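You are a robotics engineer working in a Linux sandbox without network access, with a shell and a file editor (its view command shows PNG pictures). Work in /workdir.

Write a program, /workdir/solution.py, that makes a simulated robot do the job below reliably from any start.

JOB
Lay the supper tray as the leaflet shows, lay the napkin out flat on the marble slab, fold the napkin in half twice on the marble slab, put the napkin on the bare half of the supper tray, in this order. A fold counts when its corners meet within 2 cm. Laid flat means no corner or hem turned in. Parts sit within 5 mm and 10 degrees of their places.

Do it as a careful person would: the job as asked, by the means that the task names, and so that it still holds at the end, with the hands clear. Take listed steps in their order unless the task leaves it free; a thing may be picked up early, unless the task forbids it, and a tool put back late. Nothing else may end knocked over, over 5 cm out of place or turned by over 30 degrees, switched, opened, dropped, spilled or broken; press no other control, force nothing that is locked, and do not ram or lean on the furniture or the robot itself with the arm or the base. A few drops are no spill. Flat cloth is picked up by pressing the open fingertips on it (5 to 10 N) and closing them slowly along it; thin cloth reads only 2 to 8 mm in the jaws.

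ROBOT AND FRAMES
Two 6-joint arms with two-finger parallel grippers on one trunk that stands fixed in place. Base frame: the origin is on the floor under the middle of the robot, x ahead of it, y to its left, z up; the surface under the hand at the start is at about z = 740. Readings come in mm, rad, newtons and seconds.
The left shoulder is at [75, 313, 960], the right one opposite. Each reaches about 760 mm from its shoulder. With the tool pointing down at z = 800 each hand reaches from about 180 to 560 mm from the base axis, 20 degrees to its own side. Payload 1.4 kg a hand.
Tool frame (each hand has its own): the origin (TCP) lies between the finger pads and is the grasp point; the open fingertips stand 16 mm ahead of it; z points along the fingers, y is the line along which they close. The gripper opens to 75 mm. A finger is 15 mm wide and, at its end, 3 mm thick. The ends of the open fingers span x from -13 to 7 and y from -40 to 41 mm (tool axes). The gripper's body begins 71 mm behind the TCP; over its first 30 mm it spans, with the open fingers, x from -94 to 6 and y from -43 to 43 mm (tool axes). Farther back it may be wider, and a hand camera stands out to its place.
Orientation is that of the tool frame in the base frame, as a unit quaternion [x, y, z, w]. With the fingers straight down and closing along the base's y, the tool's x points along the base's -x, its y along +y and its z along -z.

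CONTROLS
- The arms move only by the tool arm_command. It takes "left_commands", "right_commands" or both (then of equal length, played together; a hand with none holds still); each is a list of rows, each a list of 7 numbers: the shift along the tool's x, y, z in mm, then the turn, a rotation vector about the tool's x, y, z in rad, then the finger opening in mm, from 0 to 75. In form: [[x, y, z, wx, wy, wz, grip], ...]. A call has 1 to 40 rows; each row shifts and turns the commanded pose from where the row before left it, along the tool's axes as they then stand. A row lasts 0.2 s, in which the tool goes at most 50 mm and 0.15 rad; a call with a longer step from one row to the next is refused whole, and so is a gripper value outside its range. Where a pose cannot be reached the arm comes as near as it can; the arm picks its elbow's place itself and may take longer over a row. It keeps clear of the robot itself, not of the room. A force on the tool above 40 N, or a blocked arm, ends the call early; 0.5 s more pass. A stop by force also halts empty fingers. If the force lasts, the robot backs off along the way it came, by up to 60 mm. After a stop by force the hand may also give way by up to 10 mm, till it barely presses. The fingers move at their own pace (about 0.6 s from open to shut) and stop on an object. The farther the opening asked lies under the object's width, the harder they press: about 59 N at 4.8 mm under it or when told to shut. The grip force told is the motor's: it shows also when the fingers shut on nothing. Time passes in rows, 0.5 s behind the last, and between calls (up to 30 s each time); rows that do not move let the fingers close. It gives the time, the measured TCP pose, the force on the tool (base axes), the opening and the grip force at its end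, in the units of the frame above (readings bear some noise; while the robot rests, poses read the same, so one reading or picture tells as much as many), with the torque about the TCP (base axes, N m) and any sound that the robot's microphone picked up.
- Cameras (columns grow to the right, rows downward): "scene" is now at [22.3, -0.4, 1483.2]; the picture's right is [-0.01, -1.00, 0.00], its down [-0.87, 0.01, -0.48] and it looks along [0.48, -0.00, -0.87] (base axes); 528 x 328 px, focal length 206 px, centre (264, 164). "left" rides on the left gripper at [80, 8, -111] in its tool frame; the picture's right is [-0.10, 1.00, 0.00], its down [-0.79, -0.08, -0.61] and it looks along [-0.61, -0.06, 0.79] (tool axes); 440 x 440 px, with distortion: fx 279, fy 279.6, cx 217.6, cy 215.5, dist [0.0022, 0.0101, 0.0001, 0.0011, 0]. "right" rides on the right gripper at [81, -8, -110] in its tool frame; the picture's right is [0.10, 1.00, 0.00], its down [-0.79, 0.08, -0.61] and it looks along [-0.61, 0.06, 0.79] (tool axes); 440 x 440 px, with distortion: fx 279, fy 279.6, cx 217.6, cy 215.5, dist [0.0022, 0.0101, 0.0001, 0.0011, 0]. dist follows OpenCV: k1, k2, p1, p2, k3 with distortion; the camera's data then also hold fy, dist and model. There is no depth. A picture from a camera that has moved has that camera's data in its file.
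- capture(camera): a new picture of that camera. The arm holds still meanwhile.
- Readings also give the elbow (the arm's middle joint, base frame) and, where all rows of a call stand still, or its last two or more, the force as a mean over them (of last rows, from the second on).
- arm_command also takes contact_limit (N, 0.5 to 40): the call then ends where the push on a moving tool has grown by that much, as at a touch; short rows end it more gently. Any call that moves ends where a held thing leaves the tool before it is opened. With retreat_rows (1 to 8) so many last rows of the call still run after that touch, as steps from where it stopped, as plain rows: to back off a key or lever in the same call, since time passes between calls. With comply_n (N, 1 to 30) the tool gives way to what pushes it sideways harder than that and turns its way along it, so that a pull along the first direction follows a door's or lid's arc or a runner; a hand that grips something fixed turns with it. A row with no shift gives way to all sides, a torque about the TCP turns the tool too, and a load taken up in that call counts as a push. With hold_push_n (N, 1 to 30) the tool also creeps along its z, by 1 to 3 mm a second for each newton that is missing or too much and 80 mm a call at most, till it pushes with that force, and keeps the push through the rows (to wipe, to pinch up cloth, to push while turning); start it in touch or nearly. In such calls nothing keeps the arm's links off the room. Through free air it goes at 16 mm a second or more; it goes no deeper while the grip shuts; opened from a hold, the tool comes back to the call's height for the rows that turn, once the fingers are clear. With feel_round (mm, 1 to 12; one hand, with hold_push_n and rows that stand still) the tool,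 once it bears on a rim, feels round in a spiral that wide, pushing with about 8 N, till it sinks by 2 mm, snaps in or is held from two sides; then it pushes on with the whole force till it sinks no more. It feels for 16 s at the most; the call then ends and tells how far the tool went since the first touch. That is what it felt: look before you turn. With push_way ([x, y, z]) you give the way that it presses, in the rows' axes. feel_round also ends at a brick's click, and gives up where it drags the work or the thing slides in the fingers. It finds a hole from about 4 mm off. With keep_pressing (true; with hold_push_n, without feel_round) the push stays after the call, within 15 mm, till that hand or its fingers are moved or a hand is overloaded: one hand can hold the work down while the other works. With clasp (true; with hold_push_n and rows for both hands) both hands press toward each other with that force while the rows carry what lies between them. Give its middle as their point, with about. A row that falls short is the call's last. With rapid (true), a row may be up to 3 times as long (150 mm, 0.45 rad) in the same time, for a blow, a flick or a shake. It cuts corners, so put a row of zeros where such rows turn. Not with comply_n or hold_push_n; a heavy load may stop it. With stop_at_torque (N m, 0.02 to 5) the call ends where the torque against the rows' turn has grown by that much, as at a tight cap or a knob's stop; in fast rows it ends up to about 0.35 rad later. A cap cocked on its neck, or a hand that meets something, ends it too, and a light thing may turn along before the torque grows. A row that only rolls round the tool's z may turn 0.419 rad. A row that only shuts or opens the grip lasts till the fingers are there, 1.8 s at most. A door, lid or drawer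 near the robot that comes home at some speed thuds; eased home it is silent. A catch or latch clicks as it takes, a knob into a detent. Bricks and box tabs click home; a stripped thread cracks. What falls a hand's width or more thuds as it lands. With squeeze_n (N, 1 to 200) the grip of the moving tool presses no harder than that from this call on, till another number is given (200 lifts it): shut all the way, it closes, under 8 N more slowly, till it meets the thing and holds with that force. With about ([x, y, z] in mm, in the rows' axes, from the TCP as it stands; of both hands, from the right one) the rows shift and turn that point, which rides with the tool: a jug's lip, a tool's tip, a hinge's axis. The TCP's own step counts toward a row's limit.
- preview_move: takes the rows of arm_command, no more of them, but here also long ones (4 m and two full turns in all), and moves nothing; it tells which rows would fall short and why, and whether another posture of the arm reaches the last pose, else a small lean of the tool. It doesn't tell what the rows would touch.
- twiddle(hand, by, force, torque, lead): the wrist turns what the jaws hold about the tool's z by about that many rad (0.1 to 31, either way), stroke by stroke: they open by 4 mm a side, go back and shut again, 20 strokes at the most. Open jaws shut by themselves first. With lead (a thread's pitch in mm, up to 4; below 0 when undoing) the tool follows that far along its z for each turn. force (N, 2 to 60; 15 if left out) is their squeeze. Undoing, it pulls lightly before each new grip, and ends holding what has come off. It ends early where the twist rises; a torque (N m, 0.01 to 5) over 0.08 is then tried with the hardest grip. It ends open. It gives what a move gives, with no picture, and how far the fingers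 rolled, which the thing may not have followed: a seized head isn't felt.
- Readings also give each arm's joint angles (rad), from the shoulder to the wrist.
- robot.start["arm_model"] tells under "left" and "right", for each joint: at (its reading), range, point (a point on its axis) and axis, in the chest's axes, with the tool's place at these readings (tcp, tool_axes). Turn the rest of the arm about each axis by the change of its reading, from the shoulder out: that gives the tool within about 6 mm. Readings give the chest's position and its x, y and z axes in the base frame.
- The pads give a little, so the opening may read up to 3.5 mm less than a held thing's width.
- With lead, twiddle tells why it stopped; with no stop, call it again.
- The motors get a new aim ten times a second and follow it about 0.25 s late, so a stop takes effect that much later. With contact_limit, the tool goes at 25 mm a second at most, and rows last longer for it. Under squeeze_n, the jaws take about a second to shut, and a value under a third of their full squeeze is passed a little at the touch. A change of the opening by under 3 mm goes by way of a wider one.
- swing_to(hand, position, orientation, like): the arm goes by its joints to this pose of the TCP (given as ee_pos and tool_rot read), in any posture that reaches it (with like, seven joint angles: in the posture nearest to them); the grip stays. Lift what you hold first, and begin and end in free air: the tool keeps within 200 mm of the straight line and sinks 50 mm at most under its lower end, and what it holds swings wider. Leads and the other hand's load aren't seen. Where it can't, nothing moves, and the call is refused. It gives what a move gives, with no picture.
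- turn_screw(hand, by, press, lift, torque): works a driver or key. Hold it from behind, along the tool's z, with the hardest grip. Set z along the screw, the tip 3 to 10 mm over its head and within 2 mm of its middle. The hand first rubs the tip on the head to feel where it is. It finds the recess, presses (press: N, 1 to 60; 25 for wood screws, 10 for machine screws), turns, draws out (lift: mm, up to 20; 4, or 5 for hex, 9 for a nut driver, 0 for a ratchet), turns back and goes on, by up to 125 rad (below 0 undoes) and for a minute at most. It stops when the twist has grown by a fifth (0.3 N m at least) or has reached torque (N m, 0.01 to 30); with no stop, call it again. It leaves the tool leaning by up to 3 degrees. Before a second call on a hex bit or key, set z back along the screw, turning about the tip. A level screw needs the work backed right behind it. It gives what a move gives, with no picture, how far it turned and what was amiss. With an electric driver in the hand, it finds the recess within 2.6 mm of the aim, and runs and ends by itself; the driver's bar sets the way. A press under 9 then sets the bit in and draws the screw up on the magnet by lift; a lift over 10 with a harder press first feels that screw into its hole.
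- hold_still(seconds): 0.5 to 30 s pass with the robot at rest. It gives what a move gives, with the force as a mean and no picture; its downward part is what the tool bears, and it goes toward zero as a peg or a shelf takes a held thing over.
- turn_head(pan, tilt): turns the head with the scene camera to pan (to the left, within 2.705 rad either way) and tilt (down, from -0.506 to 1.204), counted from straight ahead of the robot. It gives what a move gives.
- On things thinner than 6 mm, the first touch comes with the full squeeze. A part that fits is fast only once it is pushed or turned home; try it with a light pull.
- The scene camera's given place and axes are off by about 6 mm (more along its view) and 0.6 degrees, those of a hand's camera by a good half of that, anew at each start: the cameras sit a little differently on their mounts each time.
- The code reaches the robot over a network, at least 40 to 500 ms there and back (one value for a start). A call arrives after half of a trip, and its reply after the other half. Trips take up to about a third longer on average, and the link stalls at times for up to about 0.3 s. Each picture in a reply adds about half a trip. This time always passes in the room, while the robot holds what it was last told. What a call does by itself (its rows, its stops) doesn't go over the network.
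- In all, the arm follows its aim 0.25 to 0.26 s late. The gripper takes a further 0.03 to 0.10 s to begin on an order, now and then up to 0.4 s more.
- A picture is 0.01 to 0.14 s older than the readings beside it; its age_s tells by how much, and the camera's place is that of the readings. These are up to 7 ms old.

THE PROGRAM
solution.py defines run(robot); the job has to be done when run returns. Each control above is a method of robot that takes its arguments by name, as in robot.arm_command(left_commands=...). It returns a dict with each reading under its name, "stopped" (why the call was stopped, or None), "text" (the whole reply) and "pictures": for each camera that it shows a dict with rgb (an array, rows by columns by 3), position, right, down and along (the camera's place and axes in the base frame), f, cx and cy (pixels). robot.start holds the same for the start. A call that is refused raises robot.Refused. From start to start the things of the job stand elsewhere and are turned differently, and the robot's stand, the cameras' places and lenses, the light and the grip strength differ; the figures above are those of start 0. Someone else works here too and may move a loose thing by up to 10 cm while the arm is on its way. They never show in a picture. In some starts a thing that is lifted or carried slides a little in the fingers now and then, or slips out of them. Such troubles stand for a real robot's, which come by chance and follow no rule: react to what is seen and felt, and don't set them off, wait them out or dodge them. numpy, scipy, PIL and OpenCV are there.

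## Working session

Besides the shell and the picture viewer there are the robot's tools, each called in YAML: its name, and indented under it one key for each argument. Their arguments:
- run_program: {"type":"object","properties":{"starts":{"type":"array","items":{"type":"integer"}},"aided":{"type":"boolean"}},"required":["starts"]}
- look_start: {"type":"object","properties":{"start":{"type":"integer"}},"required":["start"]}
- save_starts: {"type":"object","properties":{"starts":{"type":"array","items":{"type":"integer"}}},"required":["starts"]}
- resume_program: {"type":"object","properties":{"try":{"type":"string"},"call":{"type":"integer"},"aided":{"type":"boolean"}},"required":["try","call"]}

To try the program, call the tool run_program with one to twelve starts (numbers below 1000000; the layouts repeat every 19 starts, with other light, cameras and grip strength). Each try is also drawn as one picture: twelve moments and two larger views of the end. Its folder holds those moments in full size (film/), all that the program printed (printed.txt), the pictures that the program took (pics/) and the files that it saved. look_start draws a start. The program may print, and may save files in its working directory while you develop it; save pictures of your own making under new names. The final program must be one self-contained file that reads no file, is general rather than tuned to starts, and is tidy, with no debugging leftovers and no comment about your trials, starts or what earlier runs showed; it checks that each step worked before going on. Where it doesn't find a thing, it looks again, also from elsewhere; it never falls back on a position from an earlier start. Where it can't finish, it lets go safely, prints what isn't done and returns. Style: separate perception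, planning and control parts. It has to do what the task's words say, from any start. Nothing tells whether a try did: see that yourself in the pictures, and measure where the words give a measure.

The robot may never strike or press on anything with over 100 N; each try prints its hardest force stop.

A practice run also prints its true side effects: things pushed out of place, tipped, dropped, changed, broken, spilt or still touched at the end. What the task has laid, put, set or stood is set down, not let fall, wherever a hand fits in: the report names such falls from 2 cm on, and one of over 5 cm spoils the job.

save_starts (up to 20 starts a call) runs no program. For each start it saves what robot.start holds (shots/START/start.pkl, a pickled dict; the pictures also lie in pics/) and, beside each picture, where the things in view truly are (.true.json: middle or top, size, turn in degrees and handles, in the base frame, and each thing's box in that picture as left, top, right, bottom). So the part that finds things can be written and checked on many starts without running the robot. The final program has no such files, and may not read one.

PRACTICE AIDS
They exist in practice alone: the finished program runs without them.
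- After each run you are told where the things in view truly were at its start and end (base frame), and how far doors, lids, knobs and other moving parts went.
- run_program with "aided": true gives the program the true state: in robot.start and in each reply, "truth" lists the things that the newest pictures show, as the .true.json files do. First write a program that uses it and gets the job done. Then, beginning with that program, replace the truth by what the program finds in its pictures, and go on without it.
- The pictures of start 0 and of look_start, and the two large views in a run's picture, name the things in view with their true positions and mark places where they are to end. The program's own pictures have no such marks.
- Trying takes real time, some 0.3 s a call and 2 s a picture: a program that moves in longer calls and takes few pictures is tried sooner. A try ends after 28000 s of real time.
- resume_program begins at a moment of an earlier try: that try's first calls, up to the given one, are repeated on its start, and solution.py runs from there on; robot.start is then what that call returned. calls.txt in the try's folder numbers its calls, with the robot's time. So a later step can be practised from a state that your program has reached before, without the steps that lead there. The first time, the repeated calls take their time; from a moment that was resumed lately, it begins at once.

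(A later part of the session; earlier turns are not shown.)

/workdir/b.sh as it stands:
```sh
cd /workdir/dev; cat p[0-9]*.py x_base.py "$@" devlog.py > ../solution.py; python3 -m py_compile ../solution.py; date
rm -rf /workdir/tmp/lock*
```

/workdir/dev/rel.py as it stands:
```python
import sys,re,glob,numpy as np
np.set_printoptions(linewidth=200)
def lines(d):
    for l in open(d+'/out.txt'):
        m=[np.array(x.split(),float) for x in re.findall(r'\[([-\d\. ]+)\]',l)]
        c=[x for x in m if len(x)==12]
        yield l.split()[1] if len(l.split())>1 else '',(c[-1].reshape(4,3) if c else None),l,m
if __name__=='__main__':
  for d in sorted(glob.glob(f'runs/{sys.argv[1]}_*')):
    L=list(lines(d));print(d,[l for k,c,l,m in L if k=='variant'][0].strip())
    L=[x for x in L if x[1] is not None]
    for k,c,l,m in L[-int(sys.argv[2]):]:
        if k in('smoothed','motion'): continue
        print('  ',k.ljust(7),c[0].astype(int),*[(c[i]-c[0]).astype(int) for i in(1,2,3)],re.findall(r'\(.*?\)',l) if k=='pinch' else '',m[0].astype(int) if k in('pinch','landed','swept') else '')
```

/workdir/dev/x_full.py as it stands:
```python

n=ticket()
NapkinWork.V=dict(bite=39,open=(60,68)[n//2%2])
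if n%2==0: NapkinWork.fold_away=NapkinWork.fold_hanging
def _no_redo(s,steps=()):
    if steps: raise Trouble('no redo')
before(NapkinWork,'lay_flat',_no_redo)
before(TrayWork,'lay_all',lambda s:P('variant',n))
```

```bash
cd /workdir && cat dev/p8_items.py; cat dev/fake2.py
```

```text
# ======================================================================================
# The job: the tray
# ======================================================================================

class TrayWork:
    """Puts the items in their places on the tray."""

    SURE = 0.25     # an outline that fits this well is the thing

    def __init__(self, hands, table, views):
        self.hands, self.table, self.items = hands, table, make_items()
        self.tray, self.held = Tray(table.tray, self.items), None
        self.bounds = [130, table.tray.middle[1] - 250], [table.slab.middle[0] + 300, table.wall.middle[1] - 190]
        for item in self.items:
            pose, quality = item.search(views, *self.bounds)
            item.pose = pose if quality > 0.8 * self.SURE else None
        self.napkin = Napkin(views, table.slab.middle, self.tray).box()
        self.note_solids()

    def others(self, item=None):
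        return [other.solid() for other in self.items if other is not item and other.pose]

    def note_solids(self, but=None):
        self.hands.solids = [*self.others(but), *self.tray.solids(), *self.table.solids()]
        if self.napkin and all(self.napkin.distance(solid.middle) > 5 for solid in self.others()):
            self.hands.solids.append(self.napkin)

    def level(self, point):
        """The height of what bears things at that point."""
        decks = [(self.table.board, 10.0), (self.tray.box(), TRAY_FLOOR)]
        return TABLE_Z + sum(height for box, height in decks if box.distance(at_height(point, TABLE_Z + 5)) < 0)

    def resting_places(self, item, origin):
        """Flat, free spots on which the item can be set down for a new grip."""
        slab, board = self.table.slab, self.table.board
        spots = [self.tray.point([-45, 20, 0]), board.middle + board.axes @ [40, 0, 0], origin,
                 *(slab.middle + [[-80, 130, 0], [60, 135, 0], [130, 0, 0], [60, -150, 0]]), self.tray.point([-80, 60, 0])]
        spots = [at_height(spot, self.level(spot)) for spot in spots]
        around = [solid for solid in (self.napkin, self.table.leaflet, *self.others(item), *self.tray.solids()[:6]) if solid]
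        rim = (item.ends[1] if item.stands else 60) * way(np.arange(8) * np.pi / 4)
        return [spot for spot in spots if clearance(spot[None] + 20 * UP, norm(rim[0]), around) > 10
                and all(self.level(point) == spot[2] for point in spot + rim)]

    def find_tray(self):
        hands = self.hands
        for _ in range(2):
            views = hands.look_closely(self.tray.point([105, 0, 16]), [])
            if self.tray.refit(views, self.others()):
                self.note_solids()
                return views
            middle = self.tray.pose[0]
            views = hands.look_over(middle - 230, middle + 230)
            box, quality = find_plate(views, "tray", [170, 115, 11], middle - 130, middle + 130, TABLE_Z + 11, range(-30, 31, 5))
            self.tray = Tray(box, self.items) if quality > 0.15 else self.tray
        raise Trouble("the tray's rings are not in view")

    def find(self, item):
        """Looks closely where the item was; failing that around there, and then everywhere."""
        screens, was = self.others(item), item.pose[0] if item.pose else self.table.board.middle
        for reach in (0, 170, 2000):
            if reach:
                low, high = np.maximum(was[:2] - reach, self.bounds[0]), np.minimum(was[:2] + reach, self.bounds[1])
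                pose, quality = item.search(self.hands.look_over(low, high), low, high, screens)
                item.pose = pose if quality > 0.6 * self.SURE else None
            for _ in range(2 if item.pose else 0):
                self.note_solids()
                views = self.hands.look_closely(item.solid().middle, screens)
                pose, quality = item.search(views, item.pose[0] - 130, item.pose[0] + 130, screens)
                P("found", item.name, round(quality, 2), pose and ie(item, pose))  #D
                if quality < self.SURE:
                    break
                moved, levels = norm(pose[0] - item.pose[0]), self.level(pose[0]) + np.array([0] if item.stands else [0, 10])
                item.pose = item.settled(pose, views, levels, screens)
                if moved < 50:
                    return views
        raise Trouble(f"the {item.name} is not in view")

    def is_seated(self, item, views):
        if norm(item.pose[0] - self.tray.seat(item)[0]) > 25:
            return False
        for view in views:      # each picture is tied to the tray, so that the arm's play drops out
            known = self.tray.pose
            self.tray.refit([view], self.others())
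            if view is not views[0]:
                view.shift(known[0] + known[1] @ item.seat - self.tray.point(item.seat))
                self.tray.pose = known
        seat = self.tray.seat(item)
        item.pose = item.settled(item.pose, views, [seat[0][2] - item.resting(seat, 0)[0][2]], self.others(item))
        miss = item.pose[0] - seat[0]
        P("seated?", item.name, se(item, seat), item.pose[1][:, 2] * 57)  #D
        return norm(miss[:2]) < (4.5 if item.stands else 3.6) and miss[2] < 3.5 and item.pose[1][:, 2] @ seat[1][:, 2] > np.cos(0.08)

    def take(self, arm, item, opening, stops):
        hands = self.hands
        hands.travel(arm, stops[0], opening)
        pose, quality = item.fit_at_rest(item.pose, [arm.look()], self.others(item), 0.1)
        P("hover", round(quality, 2), ie(item, pose))  #D
        if quality < 0.5 * self.SURE or norm(pose[0] - item.pose[0]) > 16 or pose[1][:, 2] @ item.pose[1][:, 2] < 0.97:
            raise Trouble(f"the {item.name} has been moved")
        place, axes = arm.model.pose(stops[-1])
        hands.move_straight(arm, (place + at_height(pose[0] - item.pose[0], 0), axes), 9)
        arm.settle(1.5, 3)
        arm.set_grip(np.r_[np.arange(opening - 4, 2 * item.radius - 4, -4), 0, 0])
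        P("shut", arm.opening, arm.miss())  #D
        if not self.holds(arm, item):
            raise Trouble(f"the fingers missed the {item.name}")
        self.held = between_fingers(compose(inverse(arm.pose()), pose))
        self.note_solids(but=item)
        arm.load = Balls(self.held[0] + np.outer(np.linspace(*item.ends, 6), self.held[1][:, 2]), max(item.radius, 12))
        arm.weight = item.weight
        hands.move_straight(arm, arm.model.pose(stops[0]), 10)
        self.see_held(arm, item)

    @staticmethod
    def holds(arm, item):
        return arm.holds() and -6 < arm.opening - 2 * item.radius < 4

    def see_held(self, arm, item, with_tray=False):
        """Renews the item's pose, for it may have slid, and gives that pose in the tool's axes."""
        if not self.holds(arm, item):
            raise Trouble(f"the {item.name} slipped")
        view = arm.look()
        item.pose, slid = item.fit_in_hand(self.held, view, self.others(item))
        held = compose(inverse(view.tool), item.pose)
        self.held = held if slid else self.held
        if with_tray and not self.tray.refit([view], self.others()) and arm.tips()[2] > TABLE_Z + HOVER:
            raise Trouble("the tray has been moved")
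        P("seat" if with_tray else "held", "SLID" * slid, se(item, self.tray.seat(item)) + f" q {self.tray.quality:.2f}" if with_tray else ie(item, item.pose), held[0], held[1][0, 2] * 57.3 // 1)  #D
        return held

    def bring(self, arm, held, target, height, step):
        """Moves the held item to that height above the target, and rights it as far as the arm can."""
        for share in (1, 0.5, 0):
            axes = turn(share * np.cross(arm.axes() @ held[1][:, 2], target[1][:, 2])) @ arm.axes()
            q, good = arm.model.solve(target[0] + np.outer([height, -3], UP) - axes @ held[0], axes, 0)
            if good.all() and arm_clearance(arm.model, q, arm.opening, self.hands.solids).min() > -2:
                break
        self.hands.move_straight(arm, arm.model.pose(q[0]), step)

    def set_down(self, arm, item, target):
        self.hands.travel(arm, plan_setting_down(arm.model, item, self.held, target, self.hands.solids)[0], step=28)
        self.bring(arm, self.see_held(arm, item), target, 14, 7)
        self.bring(arm, self.see_held(arm, item), target, -2, 3)
        item.pose = compose(arm.pose(), self.held)

    def seat(self, arm, item):
        """Lowers the item into its holder by sight; where it lands on the rim, it is lifted and tried again."""
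        hands, tray = self.hands, self.tray
        hands.travel(arm, plan_setting_down(arm.model, item, self.held, tray.seat(item), hands.solids)[0], step=28)
        held = self.see_held(arm, item, with_tray=True)
        self.bring(arm, held, tray.seat(item), 28, 7)
        held, drift, low_end = self.see_held(arm, item, with_tray=True), 0, item.ends[0] * item.stands
        doubt = way(heading(arm.axes()[:, 0])) if item.stands else 0.4 * arm.axes()[:, 1]
        for aside in (0, 0, 2, -2, 4, -4, 6, -6):
            self.bring(arm, held, tray.seat(item), 13, 4)
            held = self.see_held(arm, item, with_tray=True)
            foot, goal = held[0] + low_end * held[1][:, 2], tray.seat(item)[0] + aside * doubt
            arm.steer(foot, goal - drift)
            hands.shift([arm], (tray.seat(item)[0][2] - 2 - compose(arm.pose(), held)[0][2]) * UP, 3)
            held = self.see_held(arm, item, with_tray=True)
            P("down", se(item, tray.seat(item)))  #D
            miss = item.pose[0] - tray.seat(item)[0]
            if miss[2] < 4 and norm(miss[:2]) < 9:
                return
            drift = np.clip(drift + 0.5 * (item.pose[0] + low_end * item.pose[1][:, 2] - goal), -2, 2)
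            hands.shift([arm], 16 * UP, 4)
        raise Trouble(f"the {item.name} doesn't go into its holder")

    def put_aside(self, arm, item, origin):
        """Sets a held item down wherever that can be done."""
        if arm.tips()[2] < TABLE_Z + HOVER:
            self.hands.shift([arm], 50 * UP, 8)
        for spot in sorted(self.resting_places(item, origin[0]), key=lambda spot: norm(spot - arm.tips())):
            for axes in (compose(arm.pose(), self.held)[1], origin[1]):
                with suppress(Trouble):
                    return self.set_down(arm, item, item.resting((spot, axes), spot[2]))
        self.set_down(arm, item, origin)

    def release(self, arm):
        arm.load, arm.weight, self.held = None, 0.0, None
        arm.set_grip(np.minimum(arm.opening + np.array([4, 8, 12, 12]), 75))
        self.note_solids()
        if arm.tips()[2] < TABLE_Z + HOVER:
            closing = arm.axes()[:, 1]
            self.hands.shift([arm], HOVER * unit(UP - closing[2] * closing), 10)

    def move(self, item):
        """Takes the item to its seat, or to a place from which it can be taken there."""
        hands, origin, goal = self.hands, item.pose, self.tray.seat(item)
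        self.note_solids(but=item)
        number, opening, stops, target = plan_transfer([arm.model for arm in hands.both], item, goal,
                                                       self.resting_places(item, origin[0]), hands.solids)
        arm = hands.both[number]
        P("PLAN", item.name, arm.side, opening, target is goal, target[0], target[1][:, 2], arm.model.pose(stops[-1])[1][2])  #D
        self.note_solids()
        hands.park(hands.other(arm))
        try:
            self.take(arm, item, opening, stops)
            if target is goal:
                self.seat(arm, item)
            else:
                self.set_down(arm, item, target)
        except Trouble:
            if self.held and self.holds(arm, item):
                self.put_aside(arm, item, origin)
            elif self.held:
                item.pose = item.resting(compose(arm.pose(), self.held), TABLE_Z)
            raise
        finally:
            self.release(arm)

    def lay(self, item):
        reason = "it doesn't stay there"
        for _ in range(9):
            try:
                if self.is_seated(item, self.find(item)):
                    return
                self.move(item)
            except Trouble as trouble:
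                P("TROUBLE", trouble, [a.stopped for a in self.hands.both])  #D
                reason = trouble
                self.find_tray()
        raise Trouble(f"the {item.name} is not in its place: {reason}")

    def lay_all(self):
        self.find_tray()
        for item in self.items:
            self.lay(item)
        self.napkin = None
        self.note_solids()

    def check_all(self):
        """Looks at the laid tray again, and lays anew what has left its place."""
        views = self.find_tray()
        for item in self.items:
            item.pose = self.tray.seat(item)
        self.note_solids()
        fits = [item.fit_at_rest(item.pose, views, self.others(item), 0.1) for item in self.items]
        P('CHECK', [(round(quality, 2), round(norm(pose[0] - item.pose[0]), 1)) for item, (pose, quality) in zip(self.items, fits)])  #D
        for item, (pose, quality) in zip(self.items, fits):
            if quality < 0.5 * self.SURE or norm(pose[0] - item.pose[0]) > 7:
                self.lay(item)
# dry run of the item control code with ideal perception
import sys,re
src=open('/workdir/dev/fake.py').read();exec(src[:src.index('S.Calibration.solve=')])
import types,os
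sys.path.insert(0,'/workdir/dev');import t_plan;t_plan.S=S
os.chdir('/workdir/tmp');np.set_printoptions(precision=1,suppress=True)
S.fit_shape=lambda shape,guess,*a,**k:(guess,.6)
S.Item.search=lambda s,*a,**k:(s.pose,.6)
S.TrayWork.holds=staticmethod(lambda a,i:True)
for n in sys.argv[1:]:
    open('out.txt','w');R=Fake(int(n));S.DEV=S._Logged(R);S.ie=S.se=lambda *a:'';W=t_plan.world(int(n));W.hands=S.Hands(S.DEV);W.find_tray()
    for it in W.items:
        try: W.lay(it)
        except S.Trouble as e: print(e)
    print(n,S.DEV.calls(),[l for l in open('out.txt') if 'TROUB' in l][:4])
```

```bash
cd /workdir && sh b.sh x_full.py
```

```text
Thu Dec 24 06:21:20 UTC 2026
```

run_program:
  starts: [437,438,439,440,444,445,446,448,449,451,452]
  aided: true

```text
start 437: the program ran to its end; ended at 981 s after 403 calls; force stops 0; side effects: none; picture: runs/051_start437/film.png
truly, at the start (base frame, mm): pudding cup middle [442.0, 354.0, 767.0], turned -177.0 degrees; cream bottle middle [333.0, 588.0, 780.0], turned 135.0 degrees; cinnamon shaker middle [347.0, 428.0, 779.0], turned 28.0 degrees; pudding spoon middle [240.0, 473.0, 765.0], turned -90.0 degrees; napkin middle [332.0, 163.0, 758.0], its own corners [[353.0, 241.0, 741.0], [363.0, 116.0, 741.0], [297.0, 61.0, 741.0], [220.0, 209.0, 741.0]], 32% lying open; marble slab top [365.0, 180.0, 740.0], turned -90.0 degrees; bare half of the supper tray top [286.0, -150.0, 748.0], turned -90.0 degrees; supper tray middle [350.0, -150.0, 752.0], turned -90.0 degrees; serving board middle [335.0, 470.0, 750.0], turned -90.0 degrees; supper tray leaflet middle [678.0, 158.0, 873.0], turned -100.0 degrees
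truly, at the end (base frame, mm): pudding cup middle [473.0, -85.0, 775.0], turned 130.0 degrees; cream bottle middle [478.0, -158.0, 788.0], turned 31.0 degrees; cinnamon shaker middle [477.0, -223.0, 777.0], turned -126.0 degrees; pudding spoon middle [414.0, -143.0, 762.0], turned -89.0 degrees; napkin middle [283.0, -154.0, 752.0], its own corners [[351.0, -80.0, 749.0], [345.0, -73.0, 749.0], [352.0, -78.0, 749.0], [337.0, -86.0, 755.0]], 26% lying open; marble slab top [365.0, 180.0, 740.0], turned -90.0 degrees; bare half of the supper tray top [286.0, -150.0, 748.0], turned -90.0 degrees
truly, parts that move: left lid clip turns from 0 (shut) to 70 (open) degrees: 70 at the start, 70 to 70 on the way, 70 at the end; little cooker dial turns from 0 (shut) to 180 (open) degrees: 0 at the start, 0 to 0 on the way, 0 at the end
real time 1459 cpu 87 MB 490

start 438: the program ran to its end; ended at 767 s after 359 calls; force stops 0; side effects: none; picture: runs/051_start438/film.png
truly, at the start (base frame, mm): pudding cup middle [477.0, 577.0, 773.0], turned 139.0 degrees; cream bottle middle [296.0, 362.0, 780.0], turned 69.0 degrees; cinnamon shaker middle [365.0, 348.0, 769.0], turned -90.0 degrees; pudding spoon middle [300.0, 492.0, 765.0], turned -93.0 degrees; napkin middle [382.0, 163.0, 758.0], its own corners [[403.0, 241.0, 741.0], [413.0, 116.0, 741.0], [347.0, 61.0, 741.0], [270.0, 209.0, 741.0]], 32% lying open; bare half of the supper tray top [336.0, -150.0, 748.0], turned -90.0 degrees; serving board middle [395.0, 483.0, 750.0], turned -93.0 degrees; supper tray middle [400.0, -150.0, 752.0], turned -90.0 degrees
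truly, at the end (base frame, mm): pudding cup middle [523.0, -84.0, 775.0], turned 18.0 degrees; cream bottle middle [527.0, -158.0, 788.0], turned -45.0 degrees; cinnamon shaker middle [527.0, -222.0, 777.0], turned 135.0 degrees; pudding spoon middle [463.0, -140.0, 762.0], turned -89.0 degrees; napkin middle [392.0, 208.0, 743.0], its own corners [[498.0, 368.0, 743.0], [271.0, 344.0, 753.0], [272.0, 56.0, 742.0], [510.0, 100.0, 761.0]], 84% lying open; marble slab top [415.0, 180.0, 740.0], turned -90.0 degrees; bare half of the supper tray top [336.0, -150.0, 748.0], turned -90.0 degrees
truly, parts that move: left lid clip turns from 0 (shut) to 70 (open) degrees: 70 at the start, 70 to 70 on the way, 70 at the end; little cooker dial turns from 0 (shut) to 180 (open) degrees: 0 at the start, 0 to 0 on the way, 0 at the end
Not done: fold it twice, put it on the tray, check the tray (no redo)
real time 1069 cpu 70 MB 484

start 439: the program ran to its end; ended at 1115 s after 447 calls; force stops 0; side effects: none; picture: runs/051_start439/film.png
truly, at the start (base frame, mm): pudding cup middle [499.0, 589.0, 767.0], turned 72.0 degrees; cream bottle middle [296.0, 707.0, 790.0], turned -2.0 degrees; cinnamon shaker middle [398.0, 713.0, 769.0], turned -132.0 degrees; pudding spoon middle [219.0, 666.0, 765.0], turned -108.0 degrees; napkin middle [332.0, 313.0, 758.0], its own corners [[353.0, 391.0, 741.0], [363.0, 266.0, 741.0], [296.0, 211.0, 741.0], [219.0, 359.0, 741.0]], 32% lying open; marble slab top [365.0, 330.0, 740.0], turned -90.0 degrees; bare half of the supper tray top [286.0, 0.0, 748.0], turned -90.0 degrees; supper tray middle [350.0, 0.0, 752.0], turned -90.0 degrees; serving board middle [309.0, 633.0, 750.0], turned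 -108.0 degrees
truly, at the end (base frame, mm): pudding cup middle [471.0, 67.0, 775.0], turned 115.0 degrees; cream bottle middle [477.0, -8.0, 788.0], turned -99.0 degrees; cinnamon shaker middle [477.0, -72.0, 777.0], turned 115.0 degrees; pudding spoon middle [415.0, 8.0, 762.0], turned -91.0 degrees; napkin middle [281.0, -9.0, 753.0], its own corners [[312.0, 77.0, 749.0], [325.0, 85.0, 749.0], [338.0, 80.0, 753.0], [330.0, 38.0, 762.0]], 26% lying open; marble slab top [365.0, 330.0, 740.0], turned -90.0 degrees; bare half of the supper tray top [286.0, 0.0, 748.0], turned -90.0 degrees
truly, parts that move: left lid clip turns from 0 (shut) to 70 (open) degrees: 70 at the start, 70 to 70 on the way, 70 at the end; little cooker dial turns from 0 (shut) to 180 (open) degrees: 0 at the start, 0 to 0 on the way, 0 at the end; right lid clip turns from 0 (shut) to 70 (open) degrees: 70 at the start, 70 to 70 on the way, 70 at the end
real time 1659 cpu 99 MB 490

start 440: the program ran to its end; ended at 1152 s after 535 calls; force stops 0; side effects: none; picture: runs/051_start440/film.png
truly, at the start (base frame, mm): pudding cup middle [571.0, 608.0, 767.0], turned 56.0 degrees; cream bottle middle [408.0, 746.0, 759.0], turned -171.0 degrees; cinnamon shaker middle [337.0, 726.0, 755.0], turned 12.0 degrees; pudding spoon middle [305.0, 595.0, 765.0], turned -79.0 degrees; napkin middle [382.0, 313.0, 758.0], its own corners [[403.0, 391.0, 741.0], [413.0, 266.0, 741.0], [347.0, 211.0, 741.0], [270.0, 359.0, 741.0]], 32% lying open; marble slab top [415.0, 330.0, 740.0], turned -90.0 degrees; bare half of the supper tray top [336.0, 0.0, 748.0], turned -90.0 degrees; supper tray middle [400.0, 0.0, 752.0], turned -90.0 degrees; serving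 board middle [399.0, 609.0, 750.0], turned -79.0 degrees
truly, at the end (base frame, mm): pudding cup middle [523.0, 67.0, 775.0], turned 4.0 degrees; cream bottle middle [527.0, -8.0, 788.0], turned 57.0 degrees; cinnamon shaker middle [528.0, -72.0, 777.0], turned 117.0 degrees; pudding spoon middle [463.0, 7.0, 762.0], turned -89.0 degrees; napkin middle [343.0, -2.0, 753.0], its own corners [[395.0, 72.0, 751.0], [419.0, 62.0, 749.0], [426.0, 54.0, 751.0], [411.0, 67.0, 752.0]], 27% lying open; marble slab top [415.0, 330.0, 740.0], turned -90.0 degrees
truly, parts that move: left lid clip turns from 0 (shut) to 70 (open) degrees: 70 at the start, 70 to 70 on the way, 70 at the end; right lid clip turns from 0 (shut) to 70 (open) degrees: 70 at the start, 70 to 70 on the way, 70 at the end; little cooker dial turns from 0 (shut) to 180 (open) degrees: 0 at the start, 0 to 0 on the way, 0 at the end
real time 1773 cpu 104 MB 509

start 444: the program ran to its end; ended at 829 s after 385 calls; force stops 0; side effects: none; picture: runs/051_start444/film.png
truly, at the start (base frame, mm): pudding cup middle [439.0, 497.0, 777.0], turned -133.0 degrees; cream bottle middle [298.0, 679.0, 780.0], turned -99.0 degrees; cinnamon shaker middle [463.0, 595.0, 779.0], turned 175.0 degrees; pudding spoon middle [234.0, 567.0, 765.0], turned -93.0 degrees; napkin middle [332.0, 263.0, 758.0], its own corners [[353.0, 341.0, 741.0], [363.0, 216.0, 741.0], [297.0, 161.0, 741.0], [220.0, 309.0, 741.0]], 32% lying open; marble slab top [365.0, 280.0, 740.0], turned -90.0 degrees; bare half of the supper tray top [286.0, -50.0, 748.0], turned -90.0 degrees; supper tray middle [350.0, -50.0, 752.0], turned -90.0 degrees; serving board middle [329.0, 559.0, 750.0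], turned -93.0 degrees
truly, at the end (base frame, mm): pudding cup middle [472.0, 15.0, 775.0], turned 161.0 degrees; cream bottle middle [477.0, -58.0, 788.0], turned 164.0 degrees; cinnamon shaker middle [476.0, -124.0, 777.0], turned 142.0 degrees; pudding spoon middle [414.0, -41.0, 762.0], turned -90.0 degrees; napkin middle [287.0, -46.0, 752.0], its own corners [[350.0, 22.0, 749.0], [351.0, 25.0, 750.0], [332.0, 48.0, 749.0], [323.0, 42.0, 750.0]], 27% lying open; marble slab top [365.0, 280.0, 740.0], turned -90.0 degrees; bare half of the supper tray top [286.0, -50.0, 748.0], turned -90.0 degrees
truly, parts that move: left lid clip turns from 0 (shut) to 70 (open) degrees: 70 at the start, 70 to 70 on the way, 70 at the end; little cooker dial turns from 0 (shut) to 180 (open) degrees: 0 at the start, 0 to 0 on the way, 0 at the end; right lid clip turns from 0 (shut) to 70 (open) degrees: 70 at the start, 70 to 70 on the way, 70 at the end
real time 1358 cpu 74 MB 489

start 445: the program ran to its end; ended at 993 s after 437 calls; force stops 0; side effects: none; picture: runs/051_start445/film.png
truly, at the start (base frame, mm): pudding cup middle [359.0, 544.0, 767.0], turned 29.0 degrees; cream bottle middle [171.0, 486.0, 780.0], turned -167.0 degrees; cinnamon shaker middle [448.0, 400.0, 779.0], turned -92.0 degrees; pudding spoon middle [258.0, 385.0, 765.0], turned -85.0 degrees; napkin middle [332.0, 113.0, 758.0], its own corners [[353.0, 191.0, 741.0], [363.0, 66.0, 741.0], [297.0, 11.0, 741.0], [220.0, 159.0, 741.0]], 32% lying open; bare half of the supper tray top [286.0, -200.0, 748.0], turned -90.0 degrees; serving board middle [352.0, 391.0, 750.0], turned -85.0 degrees; supper tray middle [350.0, -200.0, 752.0], turned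 -90.0 degrees
truly, at the end (base frame, mm): pudding cup middle [472.0, -134.0, 775.0], turned -53.0 degrees; cream bottle middle [477.0, -208.0, 788.0], turned 178.0 degrees; cinnamon shaker middle [477.0, -272.0, 777.0], turned 105.0 degrees; pudding spoon middle [415.0, -189.0, 762.0], turned -90.0 degrees; napkin middle [284.0, -194.0, 751.0], its own corners [[350.0, -119.0, 751.0], [350.0, -117.0, 749.0], [340.0, -123.0, 754.0], [335.0, -115.0, 751.0]], 26% lying open; marble slab top [365.0, 130.0, 740.0], turned -90.0 degrees; bare half of the supper tray top [286.0, -200.0, 748.0], turned -90.0 degrees
truly, parts that move: left lid clip turns from 0 (shut) to 70 (open) degrees: 70 at the start, 70 to 70 on the way, 70 at the end
real time 1441 cpu 85 MB 492

start 446: the program ran to its end; ended at 1383 s after 575 calls; force stops 0; side effects: none; picture: runs/051_start446/film.png
truly, at the start (base frame, mm): pudding cup middle [438.0, 675.0, 767.0], turned 165.0 degrees; cream bottle middle [680.0, 415.0, 759.0], turned 176.0 degrees; cinnamon shaker middle [486.0, 430.0, 755.0], turned -3.0 degrees; pudding spoon middle [347.0, 563.0, 765.0], turned -91.0 degrees; napkin middle [432.0, 263.0, 758.0], its own corners [[453.0, 341.0, 741.0], [463.0, 216.0, 741.0], [397.0, 161.0, 741.0], [320.0, 309.0, 741.0]], 32% lying open; bare half of the supper tray top [386.0, -50.0, 748.0], turned -90.0 degrees; supper tray middle [450.0, -50.0, 752.0], turned -90.0 degrees; serving board middle [442.0, 558.0, 750.0], turned -91.0 degrees
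truly, at the end (base frame, mm): pudding cup middle [576.0, 8.0, 775.0], turned 86.0 degrees; cream bottle middle [578.0, -65.0, 788.0], turned 131.0 degrees; cinnamon shaker middle [578.0, -131.0, 777.0], turned 107.0 degrees; pudding spoon middle [516.0, -48.0, 762.0], turned -92.0 degrees; napkin middle [370.0, -42.0, 753.0], its own corners [[403.0, 48.0, 749.0], [422.0, 48.0, 749.0], [416.0, 47.0, 757.0], [424.0, 31.0, 750.0]], 25% lying open; marble slab top [465.0, 280.0, 740.0], turned -90.0 degrees; bare half of the supper tray top [388.0, -54.0, 748.0], turned -91.0 degrees
truly, parts that move: left lid clip turns from 0 (shut) to 70 (open) degrees: 70 at the start, 70 to 70 on the way, 70 at the end; little cooker dial turns from 0 (shut) to 180 (open) degrees: 0 at the start, 0 to 0 on the way, 0 at the end; right lid clip turns from 0 (shut) to 70 (open) degrees: 70 at the start, 70 to 70 on the way, 70 at the end
real time 2030 cpu 123 MB 496

start 448: the program ran to its end; ended at 977 s after 409 calls; force stops 0; side effects: none; picture: runs/051_start448/film.png
truly, at the start (base frame, mm): pudding cup middle [420.0, 357.0, 767.0], turned 3.0 degrees; cream bottle middle [449.0, 534.0, 790.0], turned -136.0 degrees; cinnamon shaker middle [380.0, 345.0, 755.0], turned -173.0 degrees; pudding spoon middle [290.0, 473.0, 765.0], turned -90.0 degrees; napkin middle [382.0, 163.0, 758.0], its own corners [[403.0, 241.0, 741.0], [413.0, 116.0, 741.0], [347.0, 61.0, 741.0], [270.0, 209.0, 741.0]], 32% lying open; marble slab top [415.0, 180.0, 740.0], turned -90.0 degrees; bare half of the supper tray top [336.0, -150.0, 748.0], turned -90.0 degrees; supper tray middle [400.0, -150.0, 752.0], turned -90.0 degrees; serving board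 middle [385.0, 470.0, 750.0], turned -90.0 degrees; supper tray leaflet middle [747.0, 217.0, 873.0], turned -93.0 degrees
truly, at the end (base frame, mm): pudding cup middle [522.0, -85.0, 775.0], turned -48.0 degrees; cream bottle middle [528.0, -157.0, 788.0], turned 127.0 degrees; cinnamon shaker middle [527.0, -223.0, 777.0], turned -20.0 degrees; pudding spoon middle [465.0, -140.0, 762.0], turned -90.0 degrees; napkin middle [339.0, -156.0, 752.0], its own corners [[398.0, -86.0, 749.0], [406.0, -83.0, 749.0], [408.0, -82.0, 749.0], [408.0, -88.0, 750.0]], 25% lying open; marble slab top [415.0, 180.0, 740.0], turned -90.0 degrees; bare half of the supper tray top [336.0, -150.0, 748.0], turned -90.0 degrees
truly, parts that move: left lid clip turns from 0 (shut) to 70 (open) degrees: 70 at the start, 70 to 70 on the way, 70 at the end; little cooker dial turns from 0 (shut) to 180 (open) degrees: 0 at the start, 0 to 0 on the way, 0 at the end
real time 1522 cpu 94 MB 491

start 449: the program ran to its end; ended at 1038 s after 432 calls; force stops 0; side effects: none; picture: runs/051_start449/film.png
truly, at the start (base frame, mm): pudding cup middle [424.0, 445.0, 777.0], turned -162.0 degrees; cream bottle middle [355.0, 519.0, 790.0], turned 118.0 degrees; cinnamon shaker middle [337.0, 358.0, 755.0], turned -164.0 degrees; pudding spoon middle [220.0, 461.0, 765.0], turned -75.0 degrees; napkin middle [332.0, 213.0, 758.0], its own corners [[353.0, 291.0, 741.0], [363.0, 166.0, 741.0], [297.0, 111.0, 741.0], [219.0, 259.0, 741.0]], 32% lying open; marble slab top [365.0, 230.0, 740.0], turned -90.0 degrees; bare half of the supper tray top [286.0, -100.0, 748.0], turned -90.0 degrees; supper tray middle [350.0, -100.0, 752.0], turned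 -90.0 degrees; serving board middle [312.0, 482.0, 750.0], turned -75.0 degrees; supper tray leaflet middle [711.0, 167.0, 873.0], turned -101.0 degrees
truly, at the end (base frame, mm): pudding cup middle [473.0, -33.0, 775.0], turned 140.0 degrees; cream bottle middle [478.0, -109.0, 788.0], turned 28.0 degrees; cinnamon shaker middle [477.0, -172.0, 777.0], turned -169.0 degrees; pudding spoon middle [413.0, -93.0, 762.0], turned -90.0 degrees; napkin middle [273.0, -78.0, 753.0], its own corners [[300.0, 13.0, 766.0], [323.0, 7.0, 749.0], [288.0, 8.0, 762.0], [314.0, 7.0, 759.0]], 26% lying open; marble slab top [365.0, 230.0, 740.0], turned -90.0 degrees; bare half of the supper tray top [286.0, -100.0, 748.0], turned -90.0 degrees
truly, parts that move: little cooker dial turns from 0 (shut) to 180 (open) degrees: 0 at the start, 0 to 0 on the way, 0 at the end; left lid clip turns from 0 (shut) to 70 (open) degrees: 70 at the start, 70 to 70 on the way, 70 at the end
real time 1547 cpu 91 MB 500

start 451: the program ran to its end; ended at 1086 s after 524 calls; force stops 0; side effects: none; picture: runs/051_start451/film.png
truly, at the start (base frame, mm): pudding cup middle [367.0, 590.0, 777.0], turned -175.0 degrees; cream bottle middle [495.0, 648.0, 759.0], turned 96.0 degrees; cinnamon shaker middle [503.0, 511.0, 769.0], turned -60.0 degrees; pudding spoon middle [217.0, 576.0, 765.0], turned -83.0 degrees; napkin middle [332.0, 263.0, 758.0], its own corners [[353.0, 341.0, 741.0], [363.0, 216.0, 741.0], [297.0, 161.0, 741.0], [220.0, 309.0, 741.0]], 32% lying open; marble slab top [365.0, 280.0, 740.0], turned -90.0 degrees; bare half of the supper tray top [286.0, -50.0, 748.0], turned -90.0 degrees; serving board middle [311.0, 584.0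, 750.0], turned -83.0 degrees; supper tray middle [350.0, -50.0, 752.0], turned -90.0 degrees
truly, at the end (base frame, mm): pudding cup middle [473.0, 15.0, 775.0], turned -102.0 degrees; cream bottle middle [476.0, -58.0, 788.0], turned 138.0 degrees; cinnamon shaker middle [477.0, -122.0, 777.0], turned 129.0 degrees; pudding spoon middle [415.0, -42.0, 762.0], turned -90.0 degrees; napkin middle [298.0, -59.0, 752.0], its own corners [[372.0, 1.0, 751.0], [372.0, -3.0, 749.0], [367.0, 6.0, 757.0], [360.0, 21.0, 749.0]], 26% lying open; bare half of the supper tray top [286.0, -50.0, 748.0], turned -90.0 degrees
truly, parts that move: left lid clip turns from 0 (shut) to 70 (open) degrees: 70 at the start, 70 to 70 on the way, 70 at the end; little cooker dial turns from 0 (shut) to 180 (open) degrees: 0 at the start, 0 to 0 on the way, 0 at the end; right lid clip turns from 0 (shut) to 70 (open) degrees: 70 at the start, 70 to 70 on the way, 70 at the end
real time 1575 cpu 108 MB 530

start 452: the program ran to its end; ended at 881 s after 360 calls; force stops 0; side effects: none; picture: runs/051_start452/film.png
truly, at the start (base frame, mm): pudding cup middle [411.0, 411.0, 773.0], turned -178.0 degrees; cream bottle middle [351.0, 653.0, 759.0], turned -8.0 degrees; cinnamon shaker middle [379.0, 508.0, 779.0], turned 56.0 degrees; pudding spoon middle [249.0, 541.0, 765.0], turned -99.0 degrees; napkin middle [332.0, 213.0, 758.0], its own corners [[353.0, 291.0, 741.0], [363.0, 166.0, 741.0], [297.0, 111.0, 741.0], [219.0, 259.0, 741.0]], 32% lying open; marble slab top [365.0, 230.0, 740.0], turned -90.0 degrees; bare half of the supper tray top [286.0, -100.0, 748.0], turned -90.0 degrees; supper tray middle [350.0, -100.0, 752.0],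 turned -90.0 degrees; serving board middle [342.0, 522.0, 750.0], turned -99.0 degrees
truly, at the end (base frame, mm): pudding cup middle [472.0, -34.0, 775.0], turned -131.0 degrees; cream bottle middle [476.0, -108.0, 788.0], turned 12.0 degrees; pudding spoon middle [415.0, -93.0, 762.0], turned -90.0 degrees; napkin middle [390.0, 219.0, 743.0], its own corners [[508.0, 369.0, 747.0], [255.0, 349.0, 748.0], [284.0, 62.0, 741.0], [511.0, 94.0, 757.0]], 84% lying open; marble slab top [365.0, 230.0, 740.0], turned -90.0 degrees; bare half of the supper tray top [286.0, -100.0, 748.0], turned -90.0 degrees
truly, parts that move: left lid clip turns from 0 (shut) to 70 (open) degrees: 70 at the start, 70 to 70 on the way, 70 at the end; little cooker dial turns from 0 (shut) to 180 (open) degrees: 0 at the start, 0 to 0 on the way, 0 at the end
Not done: fold it twice, put it on the tray, check the tray (no redo)
real time 1150 cpu 79 MB 484
```

```bash
cd /workdir && cat dev/st.py && python3 dev/st.py 051; grep -h variant runs/051*/out.txt | tr '\n' ' '; grep -c . runs/051*/out.txt | head -1; grep TROUBLE runs/051*/out.txt | cut -c1-170
```

```text
import sys,re,glob,numpy as np;sys.path.insert(0,'/workdir/dev')
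from rel import lines
f=lambda v:'('+','.join(str(int(x)) for x in v)+')'
R=[]
for d in glob.glob(f'runs/{sys.argv[1]}_*'):
    L=list(lines(d));v=([int(l.split()[-1]) for k,c,l,m in L if k=='variant']+[0])[0];o=f'v{v} {d[14:]}:';flat=False
    for k,c,l,m in L:
        if c is not None: C=c
        if k=='LOOK' and not flat: o+=' '+l.split()[-2]
        if k=='TROUBLE': o+=' !'+l.split('TROUBLE')[1].strip()[:28]
        if k=='pinch' and flat: o+=' p'+'/'.join(re.findall(r'\((.*?),',l))
        if k=='STAGE':
            s=l.split()[2]
            if s=='flat':
                flat=True;m_=C.mean(0);a=np.arctan2(*(C-m_)[:,1::-1].T)%(2*np.pi);I=np.argsort(a);o+=' z'+f(C[I,2])+'\n    '
                continue
            c=C[I]
            if s=='fold1': o+=f' F1 {f(c[1]-c[0])}{f(c[2]-c[3])}'
            else: o+=f' {s} '+''.join(f(c[i,:2]-c[0,:2]) for i in(1,2,3))+f'={np.linalg.norm(c[:,None]-c,axis=2).max():.0f}'
    R.append((v,o))
for v,o in sorted(R): print(o)
v0 449: 0.32 0.44 0.85 !a hand was stopped ['stopped 0.85 0.96 0.96 z(2,11,1,12)
     p2.2/2.2 F1 (17,-20,-3)(-15,-21,-5) p2.2 fold2 (18,-19)(-14,-1)(12,-13)=37 ironed (18,-19)(-10,3)(14,-13)=36 p2.0 tray (23,-6)(-12,-5)(14,-6)=37
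v1 444: 0.32 !a hand was stopped ['stopped 0.35 0.37 0.93 0.96 z(7,16,9,14)
     p1.4/1.8 F1 (4,6,1)(26,9,3) p2.6 fold2 (3,6)(-8,40)(-26,34)=43 ironed (3,7)(-7,40)(-21,34)=41 p2.2 tray (1,3)(-18,26)(-27,20)=34
v2 440: 0.32 0.43 0.84 0.95 0.96 z(12,13,2,8)
     p2.0/2.4 F1 (-13,2,-32)(2,-4,-10) p2.0/2.4 F1 (33,6,-18)(19,-6,-5) p8.2 !the cloth is wedged between  p2.4 fold2 (24,0)(31,-25)(14,1)=43 ironed (27,-2)(32,-8)(17,2)=34 even (26,-3)(34,-7)(18,1)=35 p2.4 tray (24,-10)(31,-18)(16,-5)=36
v3 446: !a hand was stopped [None, No 0.32 !a hand was stopped ['stopped 0.34 0.74 0.9 0.91 0.91 0.95 0.93 0.87 0.96 0.97 z(10,23,10,7)
     p1.8/1.7 F1 (20,-12,0)(12,0,-2) p4.1 fold2 (19,-11)(13,-6)(5,-11)=22 ironed (19,-12)(13,-6)(10,-10)=22 p1.8 tray (19,0)(13,-1)(21,-17)=27
v4 438: 0.32 0.44 !the fingers closed on nothin 0.47 0.86 0.96 0.97 z(2,13,4,22)
     !a hand was stopped ['stopped
v5 448: 0.32 0.4 0.85 0.96 z(3,16,1,20)
     p1.9/1.9 F1 (11,-3,0)(8,0,9) p2.6 fold2 (10,-2)(8,2)(-4,-6)=24 ironed (10,-2)(10,2)(7,-4)=10 p2.2 tray (8,3)(10,4)(10,-2)=11
v6 451: !an arm was stopped on its wa !the tray has been moved [Non 0.32 0.39 0.94 0.92 0.92 z(4,15,15,14)
     p2.1/2.1 F1 (-2,3,-9)(16,-13,-10) p2.7 fold2 (-1,-4)(-7,4)(-17,17)=27 ironed (-1,-5)(-4,8)(-13,23)=30 even (-2,-5)(-5,12)(-16,21)=30 even (-1,-5)(-6,9)(-12,23)=30 p2.7 tray (0,-4)(-5,5)(-12,20)=27
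v7 439: 0.32 0.42 0.84 0.96 0.97 z(1,14,8,10)
     p1.7/1.7 F1 (16,7,0)(24,7,-5) p8.4 !the cloth is wedged between  p2.2 fold2 (13,8)(30,-7)(12,-63)=71 ironed (15,8)(34,6)(22,-27)=40 p2.8 tray (13,8)(26,3)(18,-39)=49
v8 452: 0.32 0.42 0.85 0.97 z(7,12,1,17)
     !a hand was stopped ['stopped
v9 437: 0.32 0.46 0.8 0.95 0.96 z(12,12,1,15)
     p1.9/1.9 F1 (-5,8,0)(9,7,8) p2.6 fold2 (-4,7)(7,2)(-2,-3)=16 ironed (-5,7)(8,2)(-1,0)=14 p2.2 tray (-6,7)(1,2)(-14,-6)=18
v10 445: 0.32 0.47 !the fingers closed on nothin 0.52 0.82 0.87 0.95 0.96 z(6,17,1,9)
     p2.1/2.4 F1 (-1,6,-11)(5,-9,-7) p2.4 fold2 (-1,3)(-15,-6)(-21,5)=25 ironed (0,3)(-10,6)(-15,8)=17 p2.4 tray (0,2)(-10,-4)(-15,4)=16
37 variant 9 37 variant 4 37 variant 7 37 variant 2 37 variant 1 37 variant 10 37 variant 3 37 variant 5 37 variant 0 37 variant 6 37 variant 8 runs/051_start437/out.txt:123
runs/051_start438/out.txt:251 TROUBLE the fingers closed on nothing [None, None]
runs/051_start438/out.txt:339 TROUBLE a hand was stopped ['stopped in row 18 (right hand): the held thing left the tool; the commanded pose is now the measured one', 'sto
runs/051_start439/out.txt:363 TROUBLE the cloth is wedged between the fingertips [None, None]
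runs/051_start440/out.txt:446 TROUBLE the cloth is wedged between the fingertips [None, None]
runs/051_start444/out.txt:187 TROUBLE a hand was stopped ['stopped in row 12 (left hand): the held thing left the tool; the commanded pose is now the measured one', None]
runs/051_start445/out.txt:243 TROUBLE the fingers closed on nothing [None, None]
runs/051_start446/out.txt:85 TROUBLE a hand was stopped [None, None]
runs/051_start446/out.txt:280 TROUBLE a hand was stopped ['stopped in row 10 (left hand): the held thing left the tool; the commanded pose is now the measured one', None]
runs/051_start449/out.txt:285 TROUBLE a hand was stopped ['stopped in row 4 (right hand): the held thing left the tool; the commanded pose is now the measured one', 'stop
runs/051_start451/out.txt:58 TROUBLE an arm was stopped on its way [None, None]
runs/051_start451/out.txt:223 TROUBLE the tray has been moved [None, None]
runs/051_start452/out.txt:339 TROUBLE a hand was stopped ['stopped in row 21 (left hand): the held thing left the tool; the commanded pose is now the measured one', 'stop
```

```bash
cd /workdir; cat dev/t_f1.py; cat dev/rel.py; python3 dev/t_f1.py 051 2>&1 | cut -c1-250
```

```text
import sys,glob,re,numpy as np
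sys.path.insert(0,'/workdir/dev')
from rel import lines
f=lambda v:''.join(f'{x:4.0f}' for x in v)
R=[]
for n in sys.argv[1:]:
  for d in sorted(glob.glob(f'/workdir/runs/{n}_*')):
    I=None;e={}
    for k,c,l,m in lines(d):
        if c is not None: C=c
        if k=='STAGE' and 'flat' in l and I is None: I=np.argsort(np.arctan2(*(C-C.mean(0))[:,1::-1].T)%(2*np.pi));e['flat']=C[I];continue
        if I is None: continue
        c=C[I]
        if k=='LOOK' and 'landed' not in e: e['flat']=c
        if k=='pinch': e['p']=[[float(v) for v in x.split(',')] for x in re.findall(r'\((.*?)\)',l)]
        if k in('pinch','watch','landed'): e[k]=c,[x for x in m if len(x)==6][0].reshape(2,3)
        if k in('opened','risen','smoothed'): e[k]=c
        if k=='STAGE' and 'fold1' in l: e['end']=c;break
    if 'end' not in e or 'landed' not in e: continue
    for h,(a,b) in enumerate(((1,0),(2,3))):
        s=np.array([1,1-2*h,1]);g=lambda k:(e[k][0][a]-e[k][1][h])*s
        R.append((h,(e['end'][a]-e['end'][b])[0],f"{d[14:17]}{d[23:]} {'LR'[h]} {f(np.array(e['p'][h])*[10,1,1])} z{e['flat'][a][2]:3.0f}|{f(((e['flat'][a]-e['pinch'][1][h])*s)[:2])}|{f(g('pinch'))}|{f(g('watch'))}|{f(g('landed'))}|{f([(e['landed'][1][h]-e['landed'][0][b])[0],e['landed'][1][h][2]])}|"+'|'.join(f(e[k][a]-e[k][b]) for k in('opened','risen','end') if k in e)))
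print('           op yaw tilt     |flat-tip| pinch      | watch2     | landed     |tip-far z| opened | risen | end')
for r in sorted(R): print(r[2])
import sys,re,glob,numpy as np
np.set_printoptions(linewidth=200)
def lines(d):
    for l in open(d+'/out.txt'):
        m=[np.array(x.split(),float) for x in re.findall(r'\[([-\d\. ]+)\]',l)]
        c=[x for x in m if len(x)==12]
        yield l.split()[1] if len(l.split())>1 else '',(c[-1].reshape(4,3) if c else None),l,m
if __name__=='__main__':
  for d in sorted(glob.glob(f'runs/{sys.argv[1]}_*')):
    L=list(lines(d));print(d,[l for k,c,l,m in L if k=='variant'][0].strip())
    L=[x for x in L if x[1] is not None]
    for k,c,l,m in L[-int(sys.argv[2]):]:
        if k in('smoothed','motion'): continue
        print('  ',k.ljust(7),c[0].astype(int),*[(c[i]-c[0]).astype(int) for i in(1,2,3)],re.findall(r'\(.*?\)',l) if k=='pinch' else '',m[0].astype(int) if k in('pinch','landed','swept') else '')
Traceback (most recent call last):
  File "/workdir/dev/t_f1.py", line 16, in <module>
    if k in('pinch','watch','landed'): e[k]=c,[x for x in m if len(x)==6][0].reshape(2,3)
                                              ~~~~~~~~~~~~~~~~~~~~~~~~~~~^^^
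IndexError: list index out of range
```

```bash
cd /workdir && sed -n '/STAGE flat/,$p' runs/051_start444/out.txt | cut -c1-220
```

```text
265 STAGE flat
265 SLIDE [42.6  0.   0. ]
271 smoothed [553 378   7 281 400  16 242 113   7 526 101  14] 0.96 756.0
275 LOOK 0.98 [296 289 281 279] 144 [ 8 12  0 14  4  3  4  9] [553 378   7 281 400  16 242 113   7 526 101  14] 0.96 756.0
284 pinch [(1.4, 84, 0), (1.8, 84, 20)] [287 383  13 262 130  13] [545 373   7 289 398  28 251 108  23 512  98  14] 0.9 770.0
284 ASIDE 5.3 29
287 watch [ 0  2 -5 -6] [296 387 126 276 127 126] [453 364   8 298 400 140 267 105 135 414  91  14] 0.54 883.0
291 watch [-2  2 -3 -3] [402 363  50 355 108  51] [454 364   7 404 375  65 345  85  59 414  91  13] 0.49 807.0
298 landed [435 361  17 387 106  19] -0.01 [454 364   7 437 374  31 378  83  29 415  88  12] 0.47 777.0
299 opened [455 365   1 460 371   1 402  98  46 414  88  12] 0.49 786.0
300 risen [455 365   1 460 371   1 439  87  14 415  86  10] 0.5 761.0
309 smoothed [449 365   1 453 371   2 438  89  10 412  80   7] 0.5 761.0
314 LOOK 0.49 [140 289 142 295] 72  [449 365   1 453 371   2 438  89  10 412  80   7] 0.5 761.0
314 STAGE fold1
320 pinch [(2.6, -5, 19)] [365 120  12] [447 343   1 451 348   2 418  88  47 391  87  23] 0.43 787.0
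320 ASIDE -10.7 39
322 watch [-4 22] [372 199  85] [447 343   1 451 348   2 425 170 122 398 166  94] 0.31 862.0
324 watch [-16   6] [380 312  49] [447 344   1 451 349   2 442 334  83 409 299  77] 0.23 823.0
328 landed [370 328  25] -0.87 [446 344   1 450 350   1 431 354  57 400 317  54] 0.23 806.0
329 opened [447 344   1 450 350   1 432 386   5 416 375  16] 0.26 780.0
330 risen [447 344   1 450 350   1 439 384   1 421 378   2] 0.27 765.0
334 LOOK 0.26 [144 165 148 143] 49  [447 344   1 450 350   1 439 384   1 421 378   2] 0.27 765.0
334 STAGE fold2
340 smoothed [442 344   1 445 351   1 435 384   1 421 378   2] 0.28 771.0
344 LOOK 0.27 [145 165 152 146] 48  [442 344   1 445 351   1 435 384   1 421 378   2] 0.28 771.0
344 STAGE ironed True
349 CHECK [(np.float64(0.54), np.float64(3.3)), (np.float64(0.42), np.float64(1.4)), (np.float64(0.33), np.float64(1.2)), (np.float64(0.59), np.float64(1.8))]
354 LOOK 0.27 [146 164 150 147] 44  [442 344   1 445 351   1 435 384   1 421 378   2] 0.28 771.0
360 pinch [(2.2, -45, 0)] [318 258  14] [443 348   1 446 354   1 435 387   1 421 380   2] 0.25 768.0
361 carried [320 238  42] [427 337   1 429 343   1 413 373   1 401 364   2] 0.25 796.0
362 carried [291  75  49] [373 189   1 375 195   1 353 221   1 342 210   2] 0.24 803.0
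363 carried [293 -45  50] [358  84  19 358  88  19 335 103   5 327  95  12] 0.24 804.0
364 carried [243 -94  24] [352  25   9 353  28  10 335  51   9 325  45  10] 0.26 777.0
364 landed [243 -94  24] [-45] [2. 1. 4.] [352  25   9 353  28  10 335  51   9 325  45  10] 0.26 777.0
370 swept [ 222 -115   24] [350  22   9 351  25  10 332  48   9 323  42  10] 0.27 767.0
375 LOOK 0.28 [138 146 174 168] 44  [350  22   9 351  25  10 332  48   9 323  42  10] 0.27 767.0
375 STAGE tray [-8.2  8.8 -7.3] [138.5 146.9 174.7 168.9]
380 CHECK [(np.float64(0.59), np.float64(1.5)), (np.float64(0.43), np.float64(0.6)), (np.float64(0.41), np.float64(1.5)), (np.float64(0.54), np.float64(1.7))]
383 END cup [-0.3 -0.2 -0.5] 0 161.0
383 END bottle [-0.2  0.4  0. ] 0 164.0
383 END shaker [-1.1 -0.9  0. ] 0 142.0
383 END spoon [-0.3  0.5 -1. ] 0 -90.0
```

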